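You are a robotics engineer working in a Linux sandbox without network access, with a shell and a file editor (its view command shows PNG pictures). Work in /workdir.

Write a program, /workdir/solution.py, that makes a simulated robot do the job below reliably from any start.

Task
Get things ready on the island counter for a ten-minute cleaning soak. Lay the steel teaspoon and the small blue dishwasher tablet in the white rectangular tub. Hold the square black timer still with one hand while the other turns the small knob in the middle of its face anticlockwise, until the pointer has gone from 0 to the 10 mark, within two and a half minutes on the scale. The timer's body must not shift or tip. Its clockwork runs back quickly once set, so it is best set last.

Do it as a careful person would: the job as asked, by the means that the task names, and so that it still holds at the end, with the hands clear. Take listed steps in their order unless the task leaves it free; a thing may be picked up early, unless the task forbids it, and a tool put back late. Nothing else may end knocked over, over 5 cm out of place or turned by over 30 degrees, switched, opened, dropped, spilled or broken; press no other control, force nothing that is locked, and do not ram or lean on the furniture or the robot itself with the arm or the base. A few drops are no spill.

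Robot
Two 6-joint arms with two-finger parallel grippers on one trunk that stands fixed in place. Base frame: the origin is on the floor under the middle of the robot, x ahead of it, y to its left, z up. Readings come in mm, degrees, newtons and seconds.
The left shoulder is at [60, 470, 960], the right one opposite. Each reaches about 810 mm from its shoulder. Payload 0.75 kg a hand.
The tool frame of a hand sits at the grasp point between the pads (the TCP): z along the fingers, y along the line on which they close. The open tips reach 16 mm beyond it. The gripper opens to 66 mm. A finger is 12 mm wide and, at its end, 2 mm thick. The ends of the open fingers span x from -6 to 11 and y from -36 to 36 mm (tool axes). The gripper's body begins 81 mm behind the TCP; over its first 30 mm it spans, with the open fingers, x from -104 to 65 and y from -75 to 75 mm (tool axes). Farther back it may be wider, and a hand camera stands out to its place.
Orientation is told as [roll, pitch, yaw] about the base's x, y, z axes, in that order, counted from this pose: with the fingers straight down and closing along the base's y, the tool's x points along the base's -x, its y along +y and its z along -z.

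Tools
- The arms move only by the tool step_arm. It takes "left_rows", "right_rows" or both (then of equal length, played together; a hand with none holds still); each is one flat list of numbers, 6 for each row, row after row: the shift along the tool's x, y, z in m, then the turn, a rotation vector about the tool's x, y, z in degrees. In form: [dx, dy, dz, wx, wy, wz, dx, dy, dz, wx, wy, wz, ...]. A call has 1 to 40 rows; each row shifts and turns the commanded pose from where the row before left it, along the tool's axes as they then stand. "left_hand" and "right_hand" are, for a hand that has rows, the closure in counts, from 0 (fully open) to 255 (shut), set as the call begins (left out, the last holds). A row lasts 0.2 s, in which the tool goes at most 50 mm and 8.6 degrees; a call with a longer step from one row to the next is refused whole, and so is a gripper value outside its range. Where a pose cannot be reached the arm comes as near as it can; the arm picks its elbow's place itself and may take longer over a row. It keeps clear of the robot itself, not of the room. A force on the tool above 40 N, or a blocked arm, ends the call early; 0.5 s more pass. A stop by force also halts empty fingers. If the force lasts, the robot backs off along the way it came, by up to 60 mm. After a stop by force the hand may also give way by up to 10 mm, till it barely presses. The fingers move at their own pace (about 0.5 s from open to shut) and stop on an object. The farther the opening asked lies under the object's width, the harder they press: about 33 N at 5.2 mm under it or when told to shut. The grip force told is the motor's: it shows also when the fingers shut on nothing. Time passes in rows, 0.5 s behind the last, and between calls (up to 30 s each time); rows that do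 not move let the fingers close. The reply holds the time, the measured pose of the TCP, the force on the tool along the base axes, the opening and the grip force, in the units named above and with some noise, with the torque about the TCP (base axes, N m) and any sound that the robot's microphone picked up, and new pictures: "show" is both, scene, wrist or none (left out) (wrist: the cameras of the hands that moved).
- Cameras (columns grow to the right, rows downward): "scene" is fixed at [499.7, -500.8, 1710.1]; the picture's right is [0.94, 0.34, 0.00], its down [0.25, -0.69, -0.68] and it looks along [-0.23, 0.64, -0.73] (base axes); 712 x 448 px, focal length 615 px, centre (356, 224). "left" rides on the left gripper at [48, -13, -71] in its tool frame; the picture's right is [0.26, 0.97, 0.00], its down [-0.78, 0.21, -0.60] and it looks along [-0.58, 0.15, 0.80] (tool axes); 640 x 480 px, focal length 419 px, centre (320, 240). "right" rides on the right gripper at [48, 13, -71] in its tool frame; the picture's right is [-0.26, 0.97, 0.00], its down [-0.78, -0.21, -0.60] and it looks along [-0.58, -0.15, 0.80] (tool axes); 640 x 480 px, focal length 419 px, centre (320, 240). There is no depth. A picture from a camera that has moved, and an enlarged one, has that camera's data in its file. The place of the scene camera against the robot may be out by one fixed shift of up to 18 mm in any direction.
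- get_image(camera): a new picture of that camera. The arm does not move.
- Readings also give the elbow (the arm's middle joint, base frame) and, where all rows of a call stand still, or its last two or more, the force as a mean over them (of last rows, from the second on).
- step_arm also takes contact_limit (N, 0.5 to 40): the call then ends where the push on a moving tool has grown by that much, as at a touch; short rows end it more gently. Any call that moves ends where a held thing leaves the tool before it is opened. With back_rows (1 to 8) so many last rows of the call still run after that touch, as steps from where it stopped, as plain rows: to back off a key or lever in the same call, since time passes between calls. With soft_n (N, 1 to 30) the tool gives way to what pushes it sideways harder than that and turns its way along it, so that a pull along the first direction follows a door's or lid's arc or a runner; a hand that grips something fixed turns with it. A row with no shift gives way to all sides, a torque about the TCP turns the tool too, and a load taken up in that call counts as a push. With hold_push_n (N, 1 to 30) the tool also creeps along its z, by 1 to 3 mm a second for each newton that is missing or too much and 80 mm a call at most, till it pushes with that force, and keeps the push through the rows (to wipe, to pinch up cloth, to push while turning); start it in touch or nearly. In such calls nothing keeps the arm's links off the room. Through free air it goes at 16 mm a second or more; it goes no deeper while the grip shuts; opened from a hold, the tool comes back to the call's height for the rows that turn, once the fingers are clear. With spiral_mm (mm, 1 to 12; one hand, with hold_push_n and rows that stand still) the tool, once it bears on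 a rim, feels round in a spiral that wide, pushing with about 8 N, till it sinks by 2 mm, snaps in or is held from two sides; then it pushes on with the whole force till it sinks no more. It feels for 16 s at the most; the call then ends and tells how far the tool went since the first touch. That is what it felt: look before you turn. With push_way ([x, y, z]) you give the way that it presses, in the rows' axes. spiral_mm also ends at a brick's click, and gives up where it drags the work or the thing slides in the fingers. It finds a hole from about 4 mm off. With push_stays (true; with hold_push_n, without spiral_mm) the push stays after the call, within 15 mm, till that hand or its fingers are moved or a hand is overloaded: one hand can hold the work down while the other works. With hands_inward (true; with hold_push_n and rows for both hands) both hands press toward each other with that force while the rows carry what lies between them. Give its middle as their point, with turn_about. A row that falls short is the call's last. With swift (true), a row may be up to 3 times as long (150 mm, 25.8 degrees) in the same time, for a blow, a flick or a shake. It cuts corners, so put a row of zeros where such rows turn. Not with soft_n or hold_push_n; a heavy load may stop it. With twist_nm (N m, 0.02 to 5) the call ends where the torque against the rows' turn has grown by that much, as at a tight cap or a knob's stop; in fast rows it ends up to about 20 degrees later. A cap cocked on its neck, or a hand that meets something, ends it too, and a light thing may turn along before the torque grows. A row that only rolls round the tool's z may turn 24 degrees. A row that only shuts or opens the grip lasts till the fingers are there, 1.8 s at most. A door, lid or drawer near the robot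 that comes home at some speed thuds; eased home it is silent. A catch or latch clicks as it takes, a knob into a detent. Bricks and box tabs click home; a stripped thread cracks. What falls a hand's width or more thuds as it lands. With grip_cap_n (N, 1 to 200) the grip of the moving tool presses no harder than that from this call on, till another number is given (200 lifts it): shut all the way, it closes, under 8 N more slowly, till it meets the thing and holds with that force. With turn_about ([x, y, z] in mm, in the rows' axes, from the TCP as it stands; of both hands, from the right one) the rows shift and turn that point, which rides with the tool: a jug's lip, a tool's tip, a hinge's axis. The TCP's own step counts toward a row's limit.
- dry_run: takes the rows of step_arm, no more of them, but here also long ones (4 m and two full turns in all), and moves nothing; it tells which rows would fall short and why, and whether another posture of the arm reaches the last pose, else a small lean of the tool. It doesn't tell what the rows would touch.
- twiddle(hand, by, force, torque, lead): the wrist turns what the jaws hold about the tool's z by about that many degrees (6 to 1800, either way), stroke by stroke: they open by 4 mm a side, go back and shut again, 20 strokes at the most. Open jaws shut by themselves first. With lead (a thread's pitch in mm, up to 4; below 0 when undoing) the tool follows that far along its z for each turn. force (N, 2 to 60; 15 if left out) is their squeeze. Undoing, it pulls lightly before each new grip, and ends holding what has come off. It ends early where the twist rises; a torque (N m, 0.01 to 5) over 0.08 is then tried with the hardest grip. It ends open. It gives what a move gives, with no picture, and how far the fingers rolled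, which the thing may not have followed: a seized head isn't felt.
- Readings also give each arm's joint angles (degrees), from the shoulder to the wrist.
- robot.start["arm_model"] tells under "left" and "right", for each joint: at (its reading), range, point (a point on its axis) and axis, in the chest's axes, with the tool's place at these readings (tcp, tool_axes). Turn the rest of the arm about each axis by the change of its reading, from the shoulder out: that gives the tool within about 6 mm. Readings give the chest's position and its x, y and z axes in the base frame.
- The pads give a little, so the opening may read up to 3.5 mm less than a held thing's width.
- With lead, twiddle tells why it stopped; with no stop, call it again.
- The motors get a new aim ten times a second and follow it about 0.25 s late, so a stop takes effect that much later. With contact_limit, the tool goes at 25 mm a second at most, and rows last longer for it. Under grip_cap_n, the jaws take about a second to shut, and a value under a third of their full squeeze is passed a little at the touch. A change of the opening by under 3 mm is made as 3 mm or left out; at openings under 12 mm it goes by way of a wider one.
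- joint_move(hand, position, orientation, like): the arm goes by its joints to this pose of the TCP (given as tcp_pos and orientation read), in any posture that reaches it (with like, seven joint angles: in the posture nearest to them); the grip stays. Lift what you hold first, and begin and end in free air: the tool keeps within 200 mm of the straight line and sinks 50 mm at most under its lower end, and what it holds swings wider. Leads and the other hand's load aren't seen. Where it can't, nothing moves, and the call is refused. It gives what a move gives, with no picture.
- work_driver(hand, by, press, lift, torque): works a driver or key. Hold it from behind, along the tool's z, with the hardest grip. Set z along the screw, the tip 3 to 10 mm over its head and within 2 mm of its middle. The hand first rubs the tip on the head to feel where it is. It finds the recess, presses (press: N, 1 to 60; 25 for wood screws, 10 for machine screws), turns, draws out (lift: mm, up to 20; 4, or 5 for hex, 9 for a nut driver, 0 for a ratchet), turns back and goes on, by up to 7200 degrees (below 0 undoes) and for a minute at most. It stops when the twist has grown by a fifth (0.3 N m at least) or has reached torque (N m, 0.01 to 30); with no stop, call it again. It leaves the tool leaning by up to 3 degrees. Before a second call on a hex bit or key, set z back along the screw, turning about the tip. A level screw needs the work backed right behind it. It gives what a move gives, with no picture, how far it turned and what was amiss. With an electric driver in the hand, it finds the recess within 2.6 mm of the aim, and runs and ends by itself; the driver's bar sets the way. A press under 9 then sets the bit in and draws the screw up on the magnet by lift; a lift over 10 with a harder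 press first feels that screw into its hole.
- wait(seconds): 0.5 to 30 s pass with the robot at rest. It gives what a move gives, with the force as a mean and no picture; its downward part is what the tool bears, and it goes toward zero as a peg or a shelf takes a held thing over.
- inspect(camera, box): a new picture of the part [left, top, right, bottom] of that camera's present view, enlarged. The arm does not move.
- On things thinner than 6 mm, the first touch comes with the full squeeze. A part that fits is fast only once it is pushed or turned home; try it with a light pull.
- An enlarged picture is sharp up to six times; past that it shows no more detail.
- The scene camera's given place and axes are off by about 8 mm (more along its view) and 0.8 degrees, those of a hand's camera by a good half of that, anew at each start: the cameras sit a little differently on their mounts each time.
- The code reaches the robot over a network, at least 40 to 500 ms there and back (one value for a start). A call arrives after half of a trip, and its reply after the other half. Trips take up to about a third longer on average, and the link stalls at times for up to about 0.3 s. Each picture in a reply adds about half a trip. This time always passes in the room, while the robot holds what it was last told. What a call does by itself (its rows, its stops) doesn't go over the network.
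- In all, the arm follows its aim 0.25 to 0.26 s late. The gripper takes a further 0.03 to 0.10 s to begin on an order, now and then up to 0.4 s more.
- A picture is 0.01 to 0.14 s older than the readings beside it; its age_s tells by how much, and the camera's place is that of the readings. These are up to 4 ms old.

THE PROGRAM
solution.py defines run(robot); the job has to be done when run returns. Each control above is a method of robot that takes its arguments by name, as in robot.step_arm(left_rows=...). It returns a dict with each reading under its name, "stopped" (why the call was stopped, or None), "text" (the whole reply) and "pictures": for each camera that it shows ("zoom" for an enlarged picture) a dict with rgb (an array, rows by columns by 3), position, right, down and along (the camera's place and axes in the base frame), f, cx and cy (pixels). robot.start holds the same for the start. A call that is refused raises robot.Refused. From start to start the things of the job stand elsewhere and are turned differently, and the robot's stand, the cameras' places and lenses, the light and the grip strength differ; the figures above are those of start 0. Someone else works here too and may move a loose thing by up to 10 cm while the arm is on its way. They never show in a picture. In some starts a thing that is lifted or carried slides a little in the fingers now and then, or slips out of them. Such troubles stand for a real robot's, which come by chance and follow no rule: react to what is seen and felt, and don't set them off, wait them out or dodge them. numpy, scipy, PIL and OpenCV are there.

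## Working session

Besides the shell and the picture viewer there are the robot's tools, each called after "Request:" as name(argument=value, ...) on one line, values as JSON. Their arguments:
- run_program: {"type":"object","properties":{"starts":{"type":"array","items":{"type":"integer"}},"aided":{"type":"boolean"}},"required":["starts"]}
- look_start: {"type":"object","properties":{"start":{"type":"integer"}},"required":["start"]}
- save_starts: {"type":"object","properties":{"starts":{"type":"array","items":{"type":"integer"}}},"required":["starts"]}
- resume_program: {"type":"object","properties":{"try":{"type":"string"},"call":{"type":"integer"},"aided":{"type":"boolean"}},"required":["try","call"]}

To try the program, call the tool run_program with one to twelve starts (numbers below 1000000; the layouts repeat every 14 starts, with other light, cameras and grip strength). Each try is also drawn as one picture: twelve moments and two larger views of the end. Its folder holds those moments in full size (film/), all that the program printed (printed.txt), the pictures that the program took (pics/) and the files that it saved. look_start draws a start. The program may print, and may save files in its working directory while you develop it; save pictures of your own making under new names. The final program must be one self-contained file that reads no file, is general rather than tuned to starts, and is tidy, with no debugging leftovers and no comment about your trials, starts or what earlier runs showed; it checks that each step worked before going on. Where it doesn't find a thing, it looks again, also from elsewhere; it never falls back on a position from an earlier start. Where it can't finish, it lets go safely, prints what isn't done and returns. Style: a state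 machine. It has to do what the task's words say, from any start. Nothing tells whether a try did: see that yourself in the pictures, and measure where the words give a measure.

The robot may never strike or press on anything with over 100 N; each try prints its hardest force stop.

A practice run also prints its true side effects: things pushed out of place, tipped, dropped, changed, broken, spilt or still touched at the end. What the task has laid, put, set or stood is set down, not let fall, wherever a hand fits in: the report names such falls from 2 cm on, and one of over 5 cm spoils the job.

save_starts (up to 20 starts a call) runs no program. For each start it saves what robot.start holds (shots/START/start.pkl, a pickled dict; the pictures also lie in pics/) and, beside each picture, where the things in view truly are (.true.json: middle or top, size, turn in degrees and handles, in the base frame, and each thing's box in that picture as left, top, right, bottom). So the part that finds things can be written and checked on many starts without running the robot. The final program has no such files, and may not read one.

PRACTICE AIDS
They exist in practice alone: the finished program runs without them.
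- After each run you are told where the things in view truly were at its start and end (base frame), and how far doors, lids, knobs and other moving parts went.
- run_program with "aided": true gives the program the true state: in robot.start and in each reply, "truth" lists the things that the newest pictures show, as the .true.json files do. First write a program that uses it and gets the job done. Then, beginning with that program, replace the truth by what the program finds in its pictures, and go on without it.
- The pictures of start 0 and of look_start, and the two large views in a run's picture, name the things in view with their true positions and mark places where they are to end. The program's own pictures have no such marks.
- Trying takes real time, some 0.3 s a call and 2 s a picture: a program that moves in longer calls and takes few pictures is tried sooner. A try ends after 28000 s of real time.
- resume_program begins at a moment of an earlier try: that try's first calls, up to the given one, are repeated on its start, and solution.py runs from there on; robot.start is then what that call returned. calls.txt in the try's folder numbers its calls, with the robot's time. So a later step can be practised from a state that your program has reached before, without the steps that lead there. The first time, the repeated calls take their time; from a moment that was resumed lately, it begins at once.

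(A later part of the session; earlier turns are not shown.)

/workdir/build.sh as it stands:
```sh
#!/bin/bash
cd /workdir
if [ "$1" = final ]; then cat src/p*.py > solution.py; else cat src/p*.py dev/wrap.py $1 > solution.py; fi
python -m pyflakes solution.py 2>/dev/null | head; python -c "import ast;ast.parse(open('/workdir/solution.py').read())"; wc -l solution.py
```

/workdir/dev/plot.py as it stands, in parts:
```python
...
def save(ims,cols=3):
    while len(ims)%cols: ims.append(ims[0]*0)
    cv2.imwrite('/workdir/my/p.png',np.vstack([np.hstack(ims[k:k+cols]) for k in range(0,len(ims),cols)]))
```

View /tmp/v89.png

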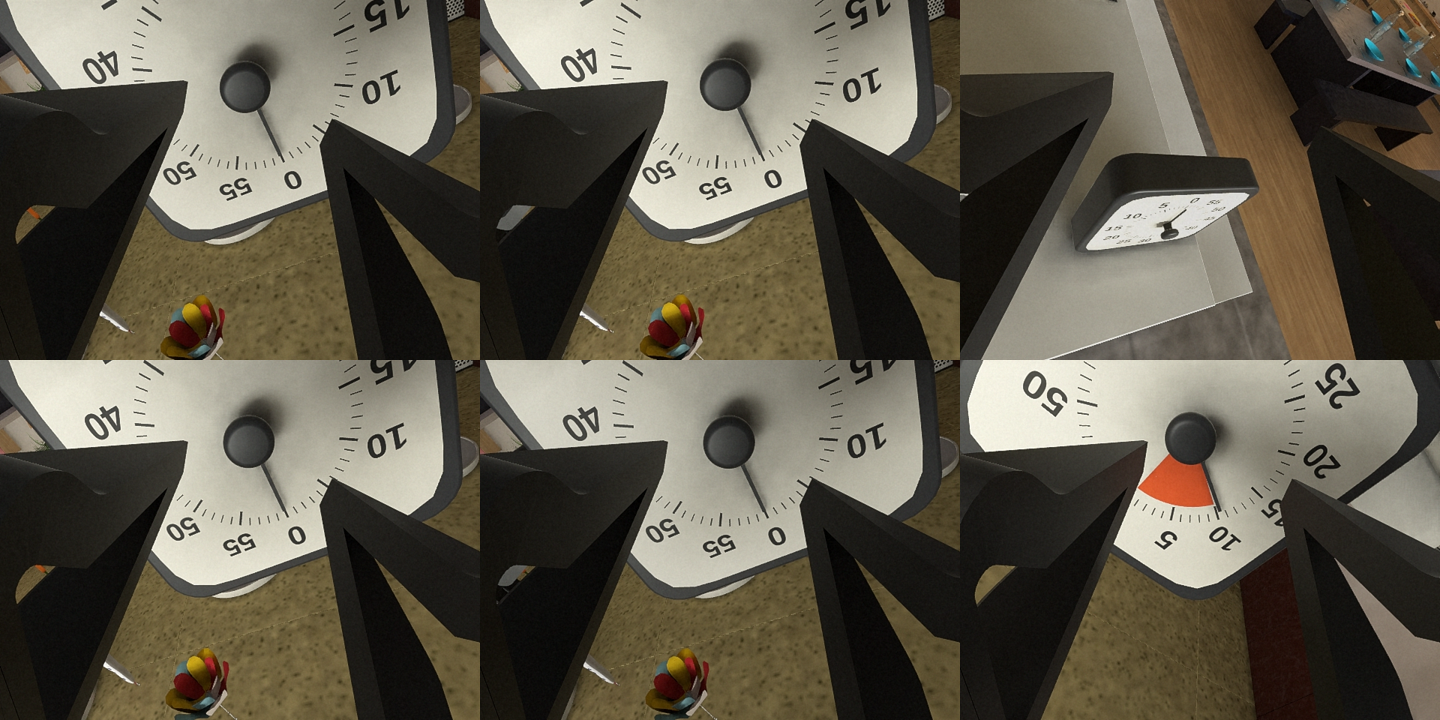

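```bash
cd /workdir && ./build.sh
```

```text
2077 solution.py
```

Request:
run_program(starts=[89], aided=false)

```text
start 89: the program ran to its end; ended at 402 s after 121 calls; force stops 0; side effects: none; picture: runs/024_start89/film.png
truly, at the start (base frame, mm): teaspoon middle [472.0, 29.0, 956.0], turned 42.0 degrees; white spoon tub top [721.0, 171.0, 954.0], turned -105.0 degrees; dishwasher tablet middle [513.0, -61.0, 958.0], turned -179.0 degrees; visual timer middle [581.0, -20.0, 1048.0], turned -90.0 degrees; timer dial middle [537.0, -20.0, 1048.0], turned to 0.0 degrees (shut 0.0, open 330.0)
truly, at the end (base frame, mm): teaspoon middle [728.0, 175.0, 960.0], turned 78.0 degrees; white spoon tub top [708.0, 174.0, 954.0], turned -100.0 degrees; dishwasher tablet middle [697.0, 180.0, 962.0], turned -119.0 degrees; visual timer middle [582.0, -22.0, 1048.0], turned -90.0 degrees; timer dial middle [537.0, -22.0, 1048.0], turned to 58.8 degrees (shut 0.0, open 330.0); spoon tub middle [708.0, 174.0, 984.0], turned -100.0 degrees; island baking cupboard top drawer middle [760.0, 143.0, 811.0], slid to 0.0 (shut 0.0, open 225.0)
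truly, parts that move: timer dial turns from 0 (shut) to 330 (open) degrees: 0 at the start, 0 to 68.1 on the way, 58.8 at the end; island baking cupboard top drawer slides from 0 (shut) to 225 (open) mm: 0 at the start, 0 to 0 on the way, 0 at the end
The spoon and the tablet are in the tub, and the timer is set.
take slid seek:tub pick seek:spo pick seek:spo pick seek:tab pick seek:tab slid seek:tub seek:tim turn cpu 106 calls 122
```

```bash
cd /workdir && sed -n '/plan_timer/,$p' runs/024_start89/trace.txt | cut -c1-170; python - <<'E'
import glob,re,collections
C=collections.Counter(); ex=[]
for f in sorted(glob.glob('runs/0*/trace.txt')):
    if int(f[5:8])<14: continue
    L=open(f).read().split('\n'); st=None; buf=[]
    for l in L:
        m=re.match(r'\s*[\d.]+ #\d+ (\w+)',l)
        if m: st=m.group(1); buf=[]
        if 'glided' in l: buf.append(l)
        if 'entered' in l:
            n=sum(1 for b in buf if b.split()[2]=='1')
            C[st,n]+=1
            if n>=3: ex.append((f,st,buf))
            buf=[]
print(sorted(C.items()))
for f,st,b in ex: print(f,st); print('\n'.join(x[:120] for x in b))
E
```

```text
 356.1 #102 plan_timer timer 
 356.1 #102 hold_timer timer  plan l 1.9 [42.8  0.   2.1] hold 1.6 [-98.5  11.4  -0.1   0.    0. ] 72
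     look l 46.0 timer:84/87*[ 0.1 -0.2 -0.1]
     look r 65.8 timer:45/48*[ 0.1 -0.7  0.1] tub:42/107
       glided r 3 [-0.5  1.1  0.2] [  7 -32  44   0 -16   5] 378.2
       glided r 1 [ 0.8  2.5 -0.5] [ -3 -12  44   0  54 -15] 379.8
       glided r 1 [ 1.4  0.1 -0.2] [ -3   8  -6 -30   4  35] 381.4
     entered [ 1.4  0.1 -0.2] dz -1.4
     grip 44.9
 383.4 #111 turn_knob timer 
     look l 46.0 timer:83/88*[-0.3  0.  -0.3]
     pointer 0.1
       glided l 2 [1.5 0.9 0.2] [-2  5 -3 12 47 -7] 386.6
       glided l 1 [ 0.9  0.2 -0.9] [  8  -5  27 -18  37  63] 388.1
     entered [ 0.9  0.2 -0.9] dz -0.4
     grip 23.0
 397.6 #118 check_pointer timer 
     look l 46.0 timer:80/83*[ 0.5  0.2 -0. ] tub:10/21
     pointer 63.0
 398.3 #119 let_go timer 
     look l 46.0 timer:82/84*[ 0.2 -0.5  0. ] tub:9/19
     pointer 59.3
 402.3 #122 finish timer 
[(('hold_timer', 0), 46), (('hold_timer', 1), 12), (('hold_timer', 2), 7), (('hold_timer', 3), 1), (('lay', 0), 117), (('lay', 1), 2), (('pick', 0), 148), (('pick', 1), 8), (('pick', 3), 1), (('slide_tub', 0), 43), (('slide_tub', 1), 3), (('slide_tub', 2), 1), (('turn_knob', 0), 62), (('turn_knob', 1), 13), (('turn_knob', 2), 9), (('turn_knob', 3), 4), (('turn_knob', 4), 1)]
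runs/020_start70/trace.txt turn_knob
       glided r 2 [ 0.2  2.5 -4.3] [44 30 -9 -1 19 27] 514.2
       glided r 1 [ 0.4  0.4 -2.3] [ 24 -10  31  -1   9  37] 515.9
       glided r 1 [ 0.9  2.6 -0.4] [  4  30  11 -21  -1 -13] 517.6
       glided r 1 [-0.4 -1.2 -0.4] [  4  10 -19 -31  29  17] 519.3
runs/020_start76/trace.txt turn_knob
       glided l 2 [ 0.3  3.  -0.1] [ -2 -22  11 -56  21  33] 471.9
       glided l 1 [0.1 1.7 0.4] [ -2  -2 -19 -16  -9  23] 473.6
       glided l 1 [1.1 2.5 0.2] [   8  -12  -19  144   11 -147] 475.4
       glided l 1 [-0.6  1.   0. ] [ 8 -2 -9 24  1 -7] 477.3
runs/020_start83/trace.txt pick
       glided l 3 [-1.5 -1.7 -6.5] [ -1 -29 -73  25  57 -28] 123.5
       glided l 1 [-1.4 -1.1 -4.8] [  9 -59  27 -25 -23 -18] 125.5
       glided l 1 [-1.9 -1.3 -7. ] [ -1 -59 -23  15  27 -28] 127.9
       glided l 1 [-0.4 -1.2 -4.8] [  9 -49   7   5  -3  -8] 129.9
runs/020_start83/trace.txt turn_knob
       glided l 2 [ 2.2 -0.8  0.6] [-12  -4  33  13 -13  -8] 272.4
       glided l 1 [ 0.4 -2.6 -0.3] [  8  -4  13  93   7 -88] 274.9
       glided l 1 [-0.8  2.  -0.7] [ -2  -4 -27   3  27  12] 276.8
       glided l 1 [-1.3  1.5 -0.5] [ -2  -4 -17  -7  -3 -18] 278.8
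runs/021_start11/trace.txt turn_knob
       glided r 2 [ 1.7 -1.2  0.3] [  4  16   7  -1  23 -16] 117.5
       glided r 1 [-0.6  2.5  0.7] [  4  -4 -33 -21  13  24] 119.2
       glided r 1 [-0.4  2.4  0.7] [  4  -4 -33 -31  13  14] 120.9
       glided r 1 [-0.4  1.2  0.8] [  4   6 -33 -21   3  14] 122.6
runs/021_start7/trace.txt turn_knob
       glided l 2 [-0.4 -2.6  0.3] [  9  36 -21 -45   7  25] 136.2
       glided l 1 [-0.3 -2.5 -1. ] [  9 -14  59 -65  -3  75] 137.8
       glided l 1 [-1.9  3.3 -0. ] [   9   -4  -61  135    7 -155] 139.3
       glided l 1 [-1.9  5.1  0.4] [ -1  -4 -61  25   7  -5] 140.9
       glided l 1 [-0.5  2.2  0.1] [ -1  -4 -21  15   7 -15] 142.5
runs/022_start36/trace.txt hold_timer
       glided l 3 [-3.3 -0.2  1.2] [  -4   25 -113   50    2  -58] 394.5
       glided l 1 [-4.  -0.5  1.1] [ -4  15 -93  20  -8 -28] 396.5
       glided l 1 [-6.9 -1.3  0.3] [   6    5 -113   10   -8  -28] 398.4
       glided l 1 [-0.6  0.8  1.4] [-14   5 -23  10  -8  12] 400.5
```

```bash
cd /workdir && ./build.sh final && md5sum solution.py /tmp/final_023.py
```

```text
2027 solution.py
4fbabfc8520a4fc464163ddf38510ca5  solution.py
4fbabfc8520a4fc464163ddf38510ca5  /tmp/final_023.py
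```

Request:
run_program(starts=[92,93,94,95,96,97,98], aided=false)

```text
start 92: the program ran to its end; ended at 209 s after 71 calls; force stops 0; side effects: none; picture: runs/025_start92/film.png
truly, at the start (base frame, mm): teaspoon middle [376.0, 9.0, 956.0], turned -57.0 degrees; white spoon tub top [663.0, 137.0, 954.0], turned 8.0 degrees; dishwasher tablet middle [372.0, 138.0, 958.0], turned 31.0 degrees; visual timer middle [535.0, -103.0, 1048.0], turned 2.0 degrees; timer dial middle [536.0, -147.0, 1048.0], turned to 0.0 degrees (shut 0.0, open 330.0); spoon tub middle [663.0, 137.0, 984.0], turned 8.0 degrees
truly, at the end (base frame, mm): teaspoon middle [663.0, 131.0, 960.0], turned -6.0 degrees; white spoon tub top [663.0, 137.0, 954.0], turned 8.0 degrees; dishwasher tablet middle [620.0, 103.0, 962.0], turned -3.0 degrees; visual timer middle [535.0, -104.0, 1048.0], turned 2.0 degrees; timer dial middle [536.0, -148.0, 1048.0], turned to 58.5 degrees (shut 0.0, open 330.0); spoon tub middle [663.0, 137.0, 984.0], turned 8.0 degrees
truly, parts that move: timer dial turns from 0 (shut) to 330 (open) degrees: 0 at the start, 0 to 67.9 on the way, 58.5 at the end
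The spoon and the tablet are in the tub, and the timer is set.

start 93: the program ran to its end; ended at 208 s after 70 calls; force stops 0; side effects: none; picture: runs/025_start93/film.png
truly, at the start (base frame, mm): teaspoon middle [470.0, 162.0, 956.0], turned -79.0 degrees; white spoon tub top [636.0, 287.0, 954.0], turned -81.0 degrees; dishwasher tablet middle [493.0, 19.0, 958.0], turned -161.0 degrees; visual timer middle [622.0, 21.0, 1048.0], turned -53.0 degrees; timer dial middle [586.0, -5.0, 1048.0], turned to 0.0 degrees (shut 0.0, open 330.0)
truly, at the end (base frame, mm): white spoon tub top [636.0, 287.0, 954.0], turned -81.0 degrees; dishwasher tablet middle [660.0, 325.0, 962.0], turned -168.0 degrees; visual timer middle [622.0, 22.0, 1048.0], turned -52.0 degrees; timer dial middle [587.0, -5.0, 1048.0], turned to 57.9 degrees (shut 0.0, open 330.0); spoon tub middle [636.0, 287.0, 984.0], turned -81.0 degrees
truly, parts that move: timer dial turns from 0 (shut) to 330 (open) degrees: 0 at the start, 0 to 67.8 on the way, 57.9 at the end; island baking cupboard top drawer slides from 0 (shut) to 225 (open) mm: 0 at the start, 0 to 0 on the way, 0 at the end
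The spoon and the tablet are in the tub, and the timer is set.

start 94: the program ran to its end; ended at 233 s after 73 calls; force stops 0; side effects: none; picture: runs/025_start94/film.png
truly, at the start (base frame, mm): teaspoon middle [316.0, 84.0, 956.0], turned 113.0 degrees; white spoon tub top [602.0, 73.0, 954.0], turned -156.0 degrees; dishwasher tablet middle [333.0, -176.0, 958.0], turned -151.0 degrees; visual timer middle [547.0, -136.0, 1048.0], turned -139.0 degrees; timer dial middle [518.0, -103.0, 1048.0], turned to 0.0 degrees (shut 0.0, open 330.0); spoon tub middle [602.0, 73.0, 984.0], turned -156.0 degrees
truly, at the end (base frame, mm): teaspoon middle [596.0, 61.0, 960.0], turned -153.0 degrees; white spoon tub top [602.0, 73.0, 954.0], turned -156.0 degrees; dishwasher tablet middle [582.0, 93.0, 962.0], turned -148.0 degrees; visual timer middle [548.0, -137.0, 1048.0], turned -139.0 degrees; timer dial middle [518.0, -104.0, 1048.0], turned to 57.7 degrees (shut 0.0, open 330.0); spoon tub middle [602.0, 73.0, 984.0], turned -156.0 degrees; island baking cupboard top drawer middle [610.0, 43.0, 811.0], slid to 0.0 (shut 0.0, open 225.0)
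truly, parts that move: timer dial turns from 0 (shut) to 330 (open) degrees: 0 at the start, 0 to 68.2 on the way, 57.7 at the end; island baking cupboard top drawer slides from 0 (shut) to 225 (open) mm: 0 at the start, 0 to 0 on the way, 0 at the end
The spoon and the tablet are in the tub, and the timer is set.

start 95: the program ran to its end; ended at 200 s after 67 calls; force stops 0; side effects: none; picture: runs/025_start95/film.png
truly, at the start (base frame, mm): teaspoon middle [492.0, 294.0, 956.0], turned -27.0 degrees; white spoon tub top [686.0, 257.0, 954.0], turned -173.0 degrees; dishwasher tablet middle [542.0, 181.0, 958.0], turned -128.0 degrees; visual timer middle [472.0, 69.0, 1048.0], turned -7.0 degrees; timer dial middle [467.0, 25.0, 1048.0], turned to 0.0 degrees (shut 0.0, open 330.0)
truly, at the end (base frame, mm): teaspoon middle [676.0, 254.0, 960.0], turned 1.0 degrees; white spoon tub top [686.0, 257.0, 954.0], turned -173.0 degrees; dishwasher tablet middle [646.0, 215.0, 962.0], turned -99.0 degrees; visual timer middle [472.0, 69.0, 1048.0], turned -7.0 degrees; timer dial middle [467.0, 24.0, 1048.0], turned to 58.3 degrees (shut 0.0, open 330.0); spoon tub middle [686.0, 257.0, 984.0], turned -173.0 degrees
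truly, parts that move: timer dial turns from 0 (shut) to 330 (open) degrees: 0 at the start, 0 to 68.3 on the way, 58.3 at the end
The spoon and the tablet are in the tub, and the timer is set.

start 96: the program ran to its end; ended at 214 s after 75 calls; force stops 0; side effects: none; picture: runs/025_start96/film.png
truly, at the start (base frame, mm): teaspoon middle [420.0, 78.0, 956.0], turned 56.0 degrees; white spoon tub top [599.0, 145.0, 954.0], turned 172.0 degrees; dishwasher tablet middle [416.0, -78.0, 958.0], turned -29.0 degrees; visual timer middle [600.0, -92.0, 1048.0], turned -37.0 degrees; timer dial middle [573.0, -128.0, 1048.0], turned to 0.0 degrees (shut 0.0, open 330.0)
truly, at the end (base frame, mm): teaspoon middle [595.0, 154.0, 960.0], turned 7.0 degrees; white spoon tub top [599.0, 145.0, 954.0], turned 172.0 degrees; dishwasher tablet middle [611.0, 118.0, 962.0], turned -9.0 degrees; visual timer middle [599.0, -92.0, 1048.0], turned -37.0 degrees; timer dial middle [572.0, -128.0, 1048.0], turned to 58.8 degrees (shut 0.0, open 330.0); spoon tub middle [599.0, 145.0, 984.0], turned 172.0 degrees
truly, parts that move: timer dial turns from 0 (shut) to 330 (open) degrees: 0 at the start, 0 to 68.3 on the way, 58.8 at the end
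The spoon and the tablet are in the tub, and the timer is set.

start 97: the program ran to its end; ended at 239 s after 75 calls; force stops 0; side effects: none; picture: runs/025_start97/film.png
truly, at the start (base frame, mm): teaspoon middle [331.0, -88.0, 955.0], turned 5.0 degrees; white spoon tub top [560.0, 115.0, 954.0], turned -106.0 degrees; dishwasher tablet middle [431.0, 38.0, 958.0], turned 21.0 degrees; visual timer middle [499.0, -86.0, 1048.0], turned -151.0 degrees; timer dial middle [478.0, -47.0, 1048.0], turned to 0.0 degrees (shut 0.0, open 330.0); spoon tub middle [560.0, 115.0, 984.0], turned -106.0 degrees
truly, at the end (base frame, mm): teaspoon middle [569.0, 119.0, 960.0], turned -84.0 degrees; white spoon tub top [560.0, 115.0, 954.0], turned -106.0 degrees; dishwasher tablet middle [601.0, 156.0, 962.0], turned 5.0 degrees; visual timer middle [498.0, -85.0, 1048.0], turned -151.0 degrees; timer dial middle [477.0, -46.0, 1048.0], turned to 58.5 degrees (shut 0.0, open 330.0); spoon tub middle [560.0, 115.0, 984.0], turned -106.0 degrees; island baking cupboard top drawer middle [610.0, 93.0, 811.0], slid to 0.0 (shut 0.0, open 225.0)
truly, parts that move: timer dial turns from 0 (shut) to 330 (open) degrees: 0 at the start, 0 to 68.2 on the way, 58.5 at the end; island baking cupboard top drawer slides from 0 (shut) to 225 (open) mm: 0 at the start, 0 to 0 on the way, 0 at the end
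The spoon and the tablet are in the tub, and the timer is set.

start 98: the program ran to its end; ended at 203 s after 69 calls; force stops 0; side effects: none; picture: runs/025_start98/film.png
truly, at the start (base frame, mm): teaspoon middle [331.0, 124.0, 956.0], turned 27.0 degrees; white spoon tub top [490.0, 120.0, 954.0], turned 0.0 degrees; dishwasher tablet middle [343.0, 34.0, 958.0], turned -3.0 degrees; visual timer middle [465.0, -91.0, 1048.0], turned -87.0 degrees; timer dial middle [421.0, -94.0, 1048.0], turned to 0.0 degrees (shut 0.0, open 330.0); spoon tub middle [490.0, 120.0, 984.0], turned 0.0 degrees
truly, at the end (base frame, mm): teaspoon middle [497.0, 111.0, 960.0], turned 29.0 degrees; white spoon tub top [490.0, 120.0, 954.0], turned 0.0 degrees; visual timer middle [465.0, -91.0, 1048.0], turned -86.0 degrees; timer dial middle [421.0, -94.0, 1048.0], turned to 57.3 degrees (shut 0.0, open 330.0); spoon tub middle [490.0, 120.0, 984.0], turned 0.0 degrees; island baking cupboard top drawer middle [610.0, 93.0, 811.0], slid to 0.0 (shut 0.0, open 225.0)
truly, parts that move: timer dial turns from 0 (shut) to 330 (open) degrees: 0 at the start, 0 to 68.1 on the way, 57.3 at the end; island baking cupboard top drawer slides from 0 (shut) to 225 (open) mm: 0 at the start, 0 to 0 on the way, 0 at the end
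The spoon and the tablet are in the tub, and the timer is set.
```

```bash
cd /workdir && for s in 93 98; do ls runs/025_start$s/pics | grep png | tail -12 | tr '\n' ' '; echo; done; python - <<'E'
import glob
from PIL import Image, ImageDraw
s=Image.new('RGB',(1680,630))
for r,n in enumerate((93,98)):
    fs=sorted(glob.glob(f'runs/025_start{n}/pics/*.png'))
    fs=fs[-8:-5]+[sorted(glob.glob(f'runs/025_start{n}/film/*.png'))[-1]]
    for k,f in enumerate(fs):
        i=Image.open(f).convert('RGB').resize((420,315)); ImageDraw.Draw(i).text((4,4),f'{n} '+f.split('/')[-1],fill=(255,255,0)); s.paste(i,(420*k,315*r))
s.save('/tmp/v.png')
E
```

```text
033_left.png 040_left.png 048_left.png 052_left.png 060_left.png 067_left.png 071_left.png 075_right.png 076_left.png 080_right.png 088_right.png 091_right.png 
033_left.png 040_left.png 048_left.png 052_left.png 059_left.png 066_left.png 070_left.png 074_right.png 075_left.png 080_right.png 087_right.png 091_right.png 
```

View /tmp/v.png

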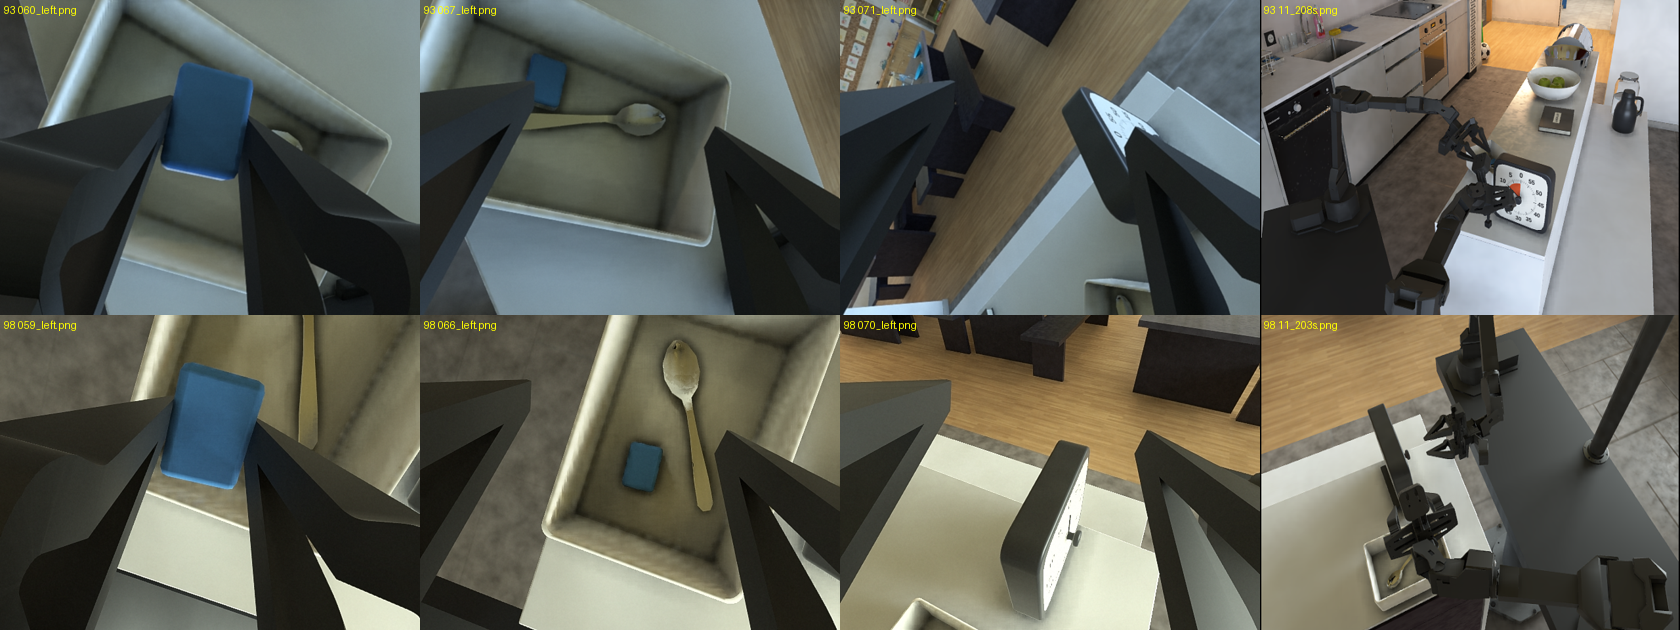

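Request:
run_program(starts=[100003,100005,100007,100008,100009,100012,700001,700005,700006,700013], aided=false)

```text
start 100003: the program ran to its end; ended at 321 s after 100 calls; force stops 0; side effects: none; picture: runs/026_start100003/film.png
truly, at the start (base frame, mm): teaspoon middle [380.0, 30.0, 955.0], turned 0.0 degrees; white spoon tub top [666.0, 64.0, 954.0], turned 94.0 degrees; dishwasher tablet middle [431.0, 110.0, 958.0], turned -5.0 degrees; visual timer middle [410.0, -105.0, 1048.0], turned 126.0 degrees; timer dial middle [446.0, -79.0, 1048.0], turned to 0.0 degrees (shut 0.0, open 330.0); spoon tub middle [666.0, 64.0, 984.0], turned 94.0 degrees
truly, at the end (base frame, mm): teaspoon middle [645.0, 85.0, 960.0], turned -85.0 degrees; white spoon tub top [658.0, 66.0, 954.0], turned 94.0 degrees; dishwasher tablet middle [684.0, 95.0, 962.0], turned 1.0 degrees; visual timer middle [410.0, -105.0, 1048.0], turned 126.0 degrees; timer dial middle [446.0, -79.0, 1048.0], turned to 61.4 degrees (shut 0.0, open 330.0); spoon tub middle [658.0, 66.0, 984.0], turned 94.0 degrees
truly, parts that move: timer dial turns from 0 (shut) to 330 (open) degrees: 0 at the start, 0 to 72.7 on the way, 61.4 at the end
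The spoon and the tablet are in the tub, and the timer is set.

start 100005: the program ran to its end; ended at 293 s after 91 calls; force stops 0; side effects: none; picture: runs/026_start100005/film.png
truly, at the start (base frame, mm): teaspoon middle [384.0, 56.0, 956.0], turned 18.0 degrees; white spoon tub top [632.0, 17.0, 954.0], turned -1.0 degrees; dishwasher tablet middle [415.0, -105.0, 958.0], turned -92.0 degrees; visual timer middle [506.0, -160.0, 1048.0], turned -92.0 degrees; timer dial middle [462.0, -159.0, 1048.0], turned to 0.0 degrees (shut 0.0, open 330.0); spoon tub middle [632.0, 17.0, 984.0], turned -1.0 degrees
truly, at the end (base frame, mm): teaspoon middle [625.0, 22.0, 960.0], turned -9.0 degrees; white spoon tub top [629.0, 19.0, 954.0], turned -3.0 degrees; visual timer middle [505.0, -161.0, 1048.0], turned -92.0 degrees; timer dial middle [461.0, -160.0, 1048.0], turned to 58.5 degrees (shut 0.0, open 330.0); spoon tub middle [629.0, 19.0, 984.0], turned -3.0 degrees; muffin cup middle [460.0, 54.0, 801.0], turned -180.0 degrees; muffin cup middle [560.0, 53.0, 801.0], turned -180.0 degrees; island baking cupboard top drawer middle [660.0, 43.0, 811.0], slid to 0.0 (shut 0.0, open 225.0); muffin cup middle [659.0, 53.0, 801.0], turned -180.0 degrees; muffin cup middle [759.0, 55.0, 801.0], turned -180.0 degrees
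truly, parts that move: timer dial turns from 0 (shut) to 330 (open) degrees: 0 at the start, 0 to 68.5 on the way, 58.5 at the end; island baking cupboard top drawer slides from 0 (shut) to 225 (open) mm: 0 at the start, 0 to 0 on the way, 0 at the end
The spoon and the tablet are in the tub, and the timer is set.

start 100007: the program ran to its end; ended at 461 s after 127 calls; force stops 3, the hardest at 40 N; side effects: none; picture: runs/026_start100007/film.png
truly, at the start (base frame, mm): teaspoon middle [472.0, 29.0, 956.0], turned 42.0 degrees; dishwasher tablet middle [513.0, -61.0, 958.0], turned -179.0 degrees; visual timer middle [581.0, -20.0, 1048.0], turned -90.0 degrees; timer dial middle [537.0, -20.0, 1048.0], turned to 0.0 degrees (shut 0.0, open 330.0)
truly, at the end (base frame, mm): teaspoon middle [725.0, 176.0, 960.0], turned 76.0 degrees; dishwasher tablet middle [696.0, 184.0, 962.0], turned -110.0 degrees; visual timer middle [580.0, -21.0, 1048.0], turned -91.0 degrees; timer dial middle [535.0, -21.0, 1048.0], turned to 58.5 degrees (shut 0.0, open 330.0); spoon tub middle [708.0, 174.0, 984.0], turned -100.0 degrees; muffin cup middle [560.0, 154.0, 801.0], turned -180.0 degrees; muffin cup middle [660.0, 153.0, 801.0], turned -180.0 degrees; island baking cupboard top drawer middle [760.0, 143.0, 811.0], slid to 0.0 (shut 0.0, open 225.0); muffin cup middle [759.0, 153.0, 801.0], turned -180.0 degrees
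truly, parts that move: timer dial turns from 0 (shut) to 330 (open) degrees: 0 at the start, 0 to 68.9 on the way, 58.5 at the end; island baking cupboard top drawer slides from 0 (shut) to 225 (open) mm: 0 at the start, 0 to 0 on the way, 0 at the end
The spoon and the tablet are in the tub, and the timer is set.

start 100008: the program ran to its end; ended at 399 s after 106 calls; force stops 0; side effects: none; picture: runs/026_start100008/film.png
truly, at the start (base frame, mm): teaspoon middle [383.0, -53.0, 956.0], turned -30.0 degrees; white spoon tub top [595.0, 45.0, 954.0], turned -90.0 degrees; dishwasher tablet middle [356.0, -186.0, 958.0], turned -45.0 degrees; visual timer middle [579.0, -151.0, 1048.0], turned 176.0 degrees; timer dial middle [582.0, -107.0, 1048.0], turned to 0.0 degrees (shut 0.0, open 330.0); spoon tub middle [595.0, 45.0, 984.0], turned -90.0 degrees
truly, at the end (base frame, mm): teaspoon middle [623.0, 83.0, 960.0], turned -45.0 degrees; white spoon tub top [621.0, 70.0, 954.0], turned -70.0 degrees; dishwasher tablet middle [624.0, 105.0, 968.0], turned 17.0 degrees; visual timer middle [577.0, -152.0, 1048.0], turned 176.0 degrees; timer dial middle [580.0, -108.0, 1048.0], turned to 59.1 degrees (shut 0.0, open 330.0); spoon tub middle [621.0, 70.0, 984.0], turned -70.0 degrees; island baking cupboard top drawer middle [660.0, 43.0, 811.0], slid to 0.0 (shut 0.0, open 225.0)
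truly, parts that move: timer dial turns from 0 (shut) to 330 (open) degrees: 0 at the start, 0 to 70.5 on the way, 59.1 at the end; island baking cupboard top drawer slides from 0 (shut) to 225 (open) mm: 0 at the start, 0 to 0 on the way, 0 at the end
The spoon and the tablet are in the tub, and the timer is set.

start 100009: the program ran to its end; ended at 230 s after 71 calls; force stops 0; side effects: none; picture: runs/026_start100009/film.png
truly, at the start (base frame, mm): teaspoon middle [382.0, -83.0, 955.0], turned -2.0 degrees; white spoon tub top [514.0, 46.0, 954.0], turned -5.0 degrees; dishwasher tablet middle [379.0, -22.0, 958.0], turned -151.0 degrees; visual timer middle [494.0, -211.0, 1048.0], turned -130.0 degrees; timer dial middle [461.0, -182.0, 1048.0], turned to 0.0 degrees (shut 0.0, open 330.0); spoon tub middle [514.0, 46.0, 984.0], turned -5.0 degrees
truly, at the end (base frame, mm): teaspoon middle [512.0, 55.0, 960.0], turned 3.0 degrees; white spoon tub top [514.0, 46.0, 954.0], turned -5.0 degrees; dishwasher tablet middle [517.0, 19.0, 962.0], turned -153.0 degrees; visual timer middle [494.0, -211.0, 1048.0], turned -130.0 degrees; timer dial middle [460.0, -182.0, 1048.0], turned to 58.7 degrees (shut 0.0, open 330.0); spoon tub middle [514.0, 46.0, 984.0], turned -5.0 degrees; island baking cupboard top drawer middle [660.0, -7.0, 811.0], slid to 0.0 (shut 0.0, open 225.0)
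truly, parts that move: timer dial turns from 0 (shut) to 330 (open) degrees: 0 at the start, 0 to 68.2 on the way, 58.7 at the end; island baking cupboard top drawer slides from 0 (shut) to 225 (open) mm: 0 at the start, 0 to 0 on the way, 0 at the end
The spoon and the tablet are in the tub, and the timer is set.

start 100012: the program ran to its end; ended at 248 s after 73 calls; force stops 0; side effects: none; picture: runs/026_start100012/film.png
truly, at the start (base frame, mm): teaspoon middle [316.0, 84.0, 956.0], turned 113.0 degrees; dishwasher tablet middle [333.0, -176.0, 958.0], turned -151.0 degrees; visual timer middle [547.0, -136.0, 1048.0], turned -139.0 degrees; timer dial middle [518.0, -103.0, 1048.0], turned to 0.0 degrees (shut 0.0, open 330.0); spoon tub middle [602.0, 73.0, 984.0], turned -156.0 degrees
truly, at the end (base frame, mm): teaspoon middle [597.0, 47.0, 960.0], turned 180.0 degrees; dishwasher tablet middle [610.0, 87.0, 962.0], turned -145.0 degrees; visual timer middle [547.0, -138.0, 1048.0], turned -139.0 degrees; timer dial middle [518.0, -105.0, 1048.0], turned to 57.5 degrees (shut 0.0, open 330.0); spoon tub middle [601.0, 74.0, 984.0], turned -155.0 degrees; muffin cup middle [510.0, 53.0, 801.0], turned -180.0 degrees; muffin cup middle [410.0, 54.0, 801.0], turned -180.0 degrees; island baking cupboard top drawer middle [610.0, 43.0, 811.0], slid to 0.0 (shut 0.0, open 225.0); muffin cup middle [609.0, 53.0, 801.0], turned -180.0 degrees; muffin cup middle [709.0, 55.0, 801.0], turned -180.0 degrees; muffin cup middle [812.0, 52.0, 801.0], turned -180.0 degrees
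truly, parts that move: timer dial turns from 0 (shut) to 330 (open) degrees: 0 at the start, 0 to 68 on the way, 57.5 at the end; island baking cupboard top drawer slides from 0 (shut) to 225 (open) mm: 0 at the start, 0 to 0 on the way, 0 at the end
The spoon and the tablet are in the tub, and the timer is set.

start 700001: the program ran to its end; ended at 309 s after 100 calls; force stops 0; side effects: none; picture: runs/026_start700001/film.png
truly, at the start (base frame, mm): teaspoon middle [380.0, 30.0, 955.0], turned 0.0 degrees; white spoon tub top [666.0, 64.0, 954.0], turned 94.0 degrees; dishwasher tablet middle [431.0, 110.0, 958.0], turned -5.0 degrees; visual timer middle [410.0, -105.0, 1048.0], turned 126.0 degrees; timer dial middle [446.0, -79.0, 1048.0], turned to 0.0 degrees (shut 0.0, open 330.0)
truly, at the end (base frame, mm): teaspoon middle [650.0, 70.0, 960.0], turned -82.0 degrees; white spoon tub top [658.0, 66.0, 954.0], turned 94.0 degrees; dishwasher tablet middle [683.0, 100.0, 962.0], turned 3.0 degrees; visual timer middle [411.0, -103.0, 1048.0], turned 125.0 degrees; timer dial middle [448.0, -77.0, 1048.0], turned to 59.6 degrees (shut 0.0, open 330.0); spoon tub middle [658.0, 66.0, 984.0], turned 94.0 degrees; island baking cupboard top drawer middle [660.0, 93.0, 811.0], slid to 0.0 (shut 0.0, open 225.0)
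truly, parts that move: timer dial turns from 0 (shut) to 330 (open) degrees: 0 at the start, 0 to 69.1 on the way, 59.6 at the end; island baking cupboard top drawer slides from 0 (shut) to 225 (open) mm: 0 at the start, 0 to 0 on the way, 0 at the end
The spoon and the tablet are in the tub, and the timer is set.

start 700005: the program ran to its end; ended at 462 s after 121 calls; force stops 1, the hardest at 40 N; side effects: none; picture: runs/026_start700005/film.png
truly, at the start (base frame, mm): teaspoon middle [472.0, 29.0, 956.0], turned 42.0 degrees; white spoon tub top [721.0, 171.0, 954.0], turned -105.0 degrees; dishwasher tablet middle [513.0, -61.0, 958.0], turned -179.0 degrees; visual timer middle [581.0, -20.0, 1048.0], turned -90.0 degrees; timer dial middle [537.0, -20.0, 1048.0], turned to 0.0 degrees (shut 0.0, open 330.0)
truly, at the end (base frame, mm): teaspoon middle [727.0, 179.0, 960.0], turned 76.0 degrees; white spoon tub top [709.0, 175.0, 954.0], turned -99.0 degrees; dishwasher tablet middle [705.0, 183.0, 967.0], turned 177.0 degrees; visual timer middle [580.0, -21.0, 1048.0], turned -90.0 degrees; timer dial middle [536.0, -20.0, 1048.0], turned to 56.2 degrees (shut 0.0, open 330.0); spoon tub middle [709.0, 175.0, 984.0], turned -99.0 degrees; island baking cupboard top drawer middle [760.0, 143.0, 811.0], slid to 0.0 (shut 0.0, open 225.0)
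truly, parts that move: timer dial turns from 0 (shut) to 330 (open) degrees: 0 at the start, 0 to 67.5 on the way, 56.2 at the end; island baking cupboard top drawer slides from 0 (shut) to 225 (open) mm: 0 at the start, 0 to 0 on the way, 0 at the end
The spoon and the tablet are in the tub, and the timer is set.

start 700006: the program ran to its end; ended at 391 s after 113 calls; force stops 0; side effects: none; picture: runs/026_start700006/film.png
truly, at the start (base frame, mm): teaspoon middle [383.0, -53.0, 956.0], turned -30.0 degrees; white spoon tub top [595.0, 45.0, 954.0], turned -90.0 degrees; dishwasher tablet middle [356.0, -186.0, 958.0], turned -45.0 degrees; visual timer middle [579.0, -151.0, 1048.0], turned 176.0 degrees; timer dial middle [582.0, -107.0, 1048.0], turned to 0.0 degrees (shut 0.0, open 330.0); spoon tub middle [595.0, 45.0, 984.0], turned -90.0 degrees
truly, at the end (base frame, mm): teaspoon middle [619.0, 84.0, 960.0], turned -50.0 degrees; white spoon tub top [620.0, 71.0, 954.0], turned -71.0 degrees; dishwasher tablet middle [626.0, 106.0, 967.0], turned 9.0 degrees; visual timer middle [578.0, -149.0, 1048.0], turned 177.0 degrees; timer dial middle [580.0, -105.0, 1048.0], turned to 57.7 degrees (shut 0.0, open 330.0); spoon tub middle [620.0, 71.0, 984.0], turned -71.0 degrees; muffin cup middle [560.0, 53.0, 801.0], turned -180.0 degrees; island baking cupboard top drawer middle [660.0, 43.0, 811.0], slid to 0.0 (shut 0.0, open 225.0); muffin cup middle [659.0, 53.0, 801.0], turned -180.0 degrees; muffin cup middle [460.0, 54.0, 801.0], turned -180.0 degrees; muffin cup middle [759.0, 55.0, 801.0], turned -180.0 degrees; muffin cup middle [862.0, 52.0, 801.0], turned -180.0 degrees
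truly, parts that move: timer dial turns from 0 (shut) to 330 (open) degrees: 0 at the start, 0 to 68.4 on the way, 57.7 at the end; island baking cupboard top drawer slides from 0 (shut) to 225 (open) mm: 0 at the start, 0 to 0 on the way, 0 at the end
The spoon and the tablet are in the tub, and the timer is set.

start 700013: the program ran to its end; ended at 250 s after 74 calls; force stops 0; side effects: none; picture: runs/026_start700013/film.png
truly, at the start (base frame, mm): teaspoon middle [331.0, -88.0, 955.0], turned 5.0 degrees; white spoon tub top [560.0, 115.0, 954.0], turned -106.0 degrees; dishwasher tablet middle [431.0, 38.0, 958.0], turned 21.0 degrees; visual timer middle [499.0, -86.0, 1048.0], turned -151.0 degrees; timer dial middle [478.0, -47.0, 1048.0], turned to 0.0 degrees (shut 0.0, open 330.0); spoon tub middle [560.0, 115.0, 984.0], turned -106.0 degrees; muffin cup middle [410.0, 104.0, 801.0], turned -180.0 degrees; muffin cup middle [510.0, 103.0, 801.0], turned -180.0 degrees
truly, at the end (base frame, mm): teaspoon middle [568.0, 120.0, 960.0], turned -87.0 degrees; white spoon tub top [560.0, 115.0, 954.0], turned -106.0 degrees; dishwasher tablet middle [602.0, 146.0, 962.0], turned -4.0 degrees; visual timer middle [499.0, -85.0, 1048.0], turned -151.0 degrees; timer dial middle [477.0, -46.0, 1048.0], turned to 58.5 degrees (shut 0.0, open 330.0); spoon tub middle [560.0, 115.0, 984.0], turned -106.0 degrees; muffin cup middle [410.0, 104.0, 801.0], turned -180.0 degrees; muffin cup middle [510.0, 103.0, 801.0], turned -180.0 degrees; island baking cupboard top drawer middle [610.0, 93.0, 811.0], slid to 0.0 (shut 0.0, open 225.0); muffin cup middle [709.0, 105.0, 801.0], turned -180.0 degrees
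truly, parts that move: timer dial turns from 0 (shut) to 330 (open) degrees: 0 at the start, 0 to 68.9 on the way, 58.5 at the end; island baking cupboard top drawer slides from 0 (shut) to 225 (open) mm: 0 at the start, 0 to 0 on the way, 0 at the end
The spoon and the tablet are in the tub, and the timer is set.
```

```bash
cd /workdir && python - <<'E'
import glob
from PIL import Image, ImageDraw
s=Image.new('RGB',(1600,1200))
for r,n in enumerate((100005,100008,700005,700006)):
    fs=sorted(glob.glob(f'runs/026_start{n}/pics/*.png'))
    fs=fs[-8:-5]+[sorted(glob.glob(f'runs/026_start{n}/film/*.png'))[-1]]
    for k,f in enumerate(fs):
        i=Image.open(f).convert('RGB').resize((400,300)); ImageDraw.Draw(i).text((4,4),f'{n} '+f.split('/')[-1],fill=(255,255,0)); s.paste(i,(400*k,300*r))
s.save('/tmp/v.png')
import numpy as np
# timer middle start -> end, tub middle start -> end, dial at the end, as reported for the 24 tries
T={85:(1,0,-4,6,62.8),86:(0,1,0,0,58),87:(0,0,-1,2,59.7),88:(0,0,0,0,58.8),89:(-2,1,-15,1,58.5),90:(-1,1,24,25,54),91:(0,0,1,-1,57.5),
92:(0,-1,0,0,58.5),93:(0,1,0,0,57.9),94:(1,-1,0,0,57.7),95:(0,0,0,0,58.3),96:(-1,0,0,0,58.8),97:(-1,1,0,0,58.5),98:(0,0,0,0,57.3),
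100003:(0,0,-8,2,61.4),100005:(-1,-1,-3,2,58.5),100007:(-1,-1,-13,3,58.5),100008:(-2,-1,26,25,59.1),100009:(0,0,0,0,58.7),100012:(0,-2,-1,1,57.5),
700001:(1,2,-8,2,59.6),700005:(-1,-1,-12,4,56.2),700006:(-1,2,25,26,57.7),700013:(0,1,0,0,58.5)}
a=np.array(list(T.values())); print(len(a),'timer shift max',np.hypot(a[:,0],a[:,1]).max(),'tub max',np.hypot(a[:,2],a[:,3]).max(),'minutes',a[:,4].min()/6,a[:,4].max()/6)
E
md5sum solution.py runs/026_start700013/solution.py; grep -n -i "open(\|pickle\|truth\|debug\|todo\|start [0-9]\|trial run" solution.py; cat runs/026_*/printed.txt | sort | uniq -c
```

```text
24 timer shift max 2.23606797749979 tub max 36.069377593742864 minutes 9.0 10.466666666666667
4fbabfc8520a4fc464163ddf38510ca5  solution.py
4fbabfc8520a4fc464163ddf38510ca5  runs/026_start700013/solution.py
     10 The spoon and the tablet are in the tub, and the timer is set.
```

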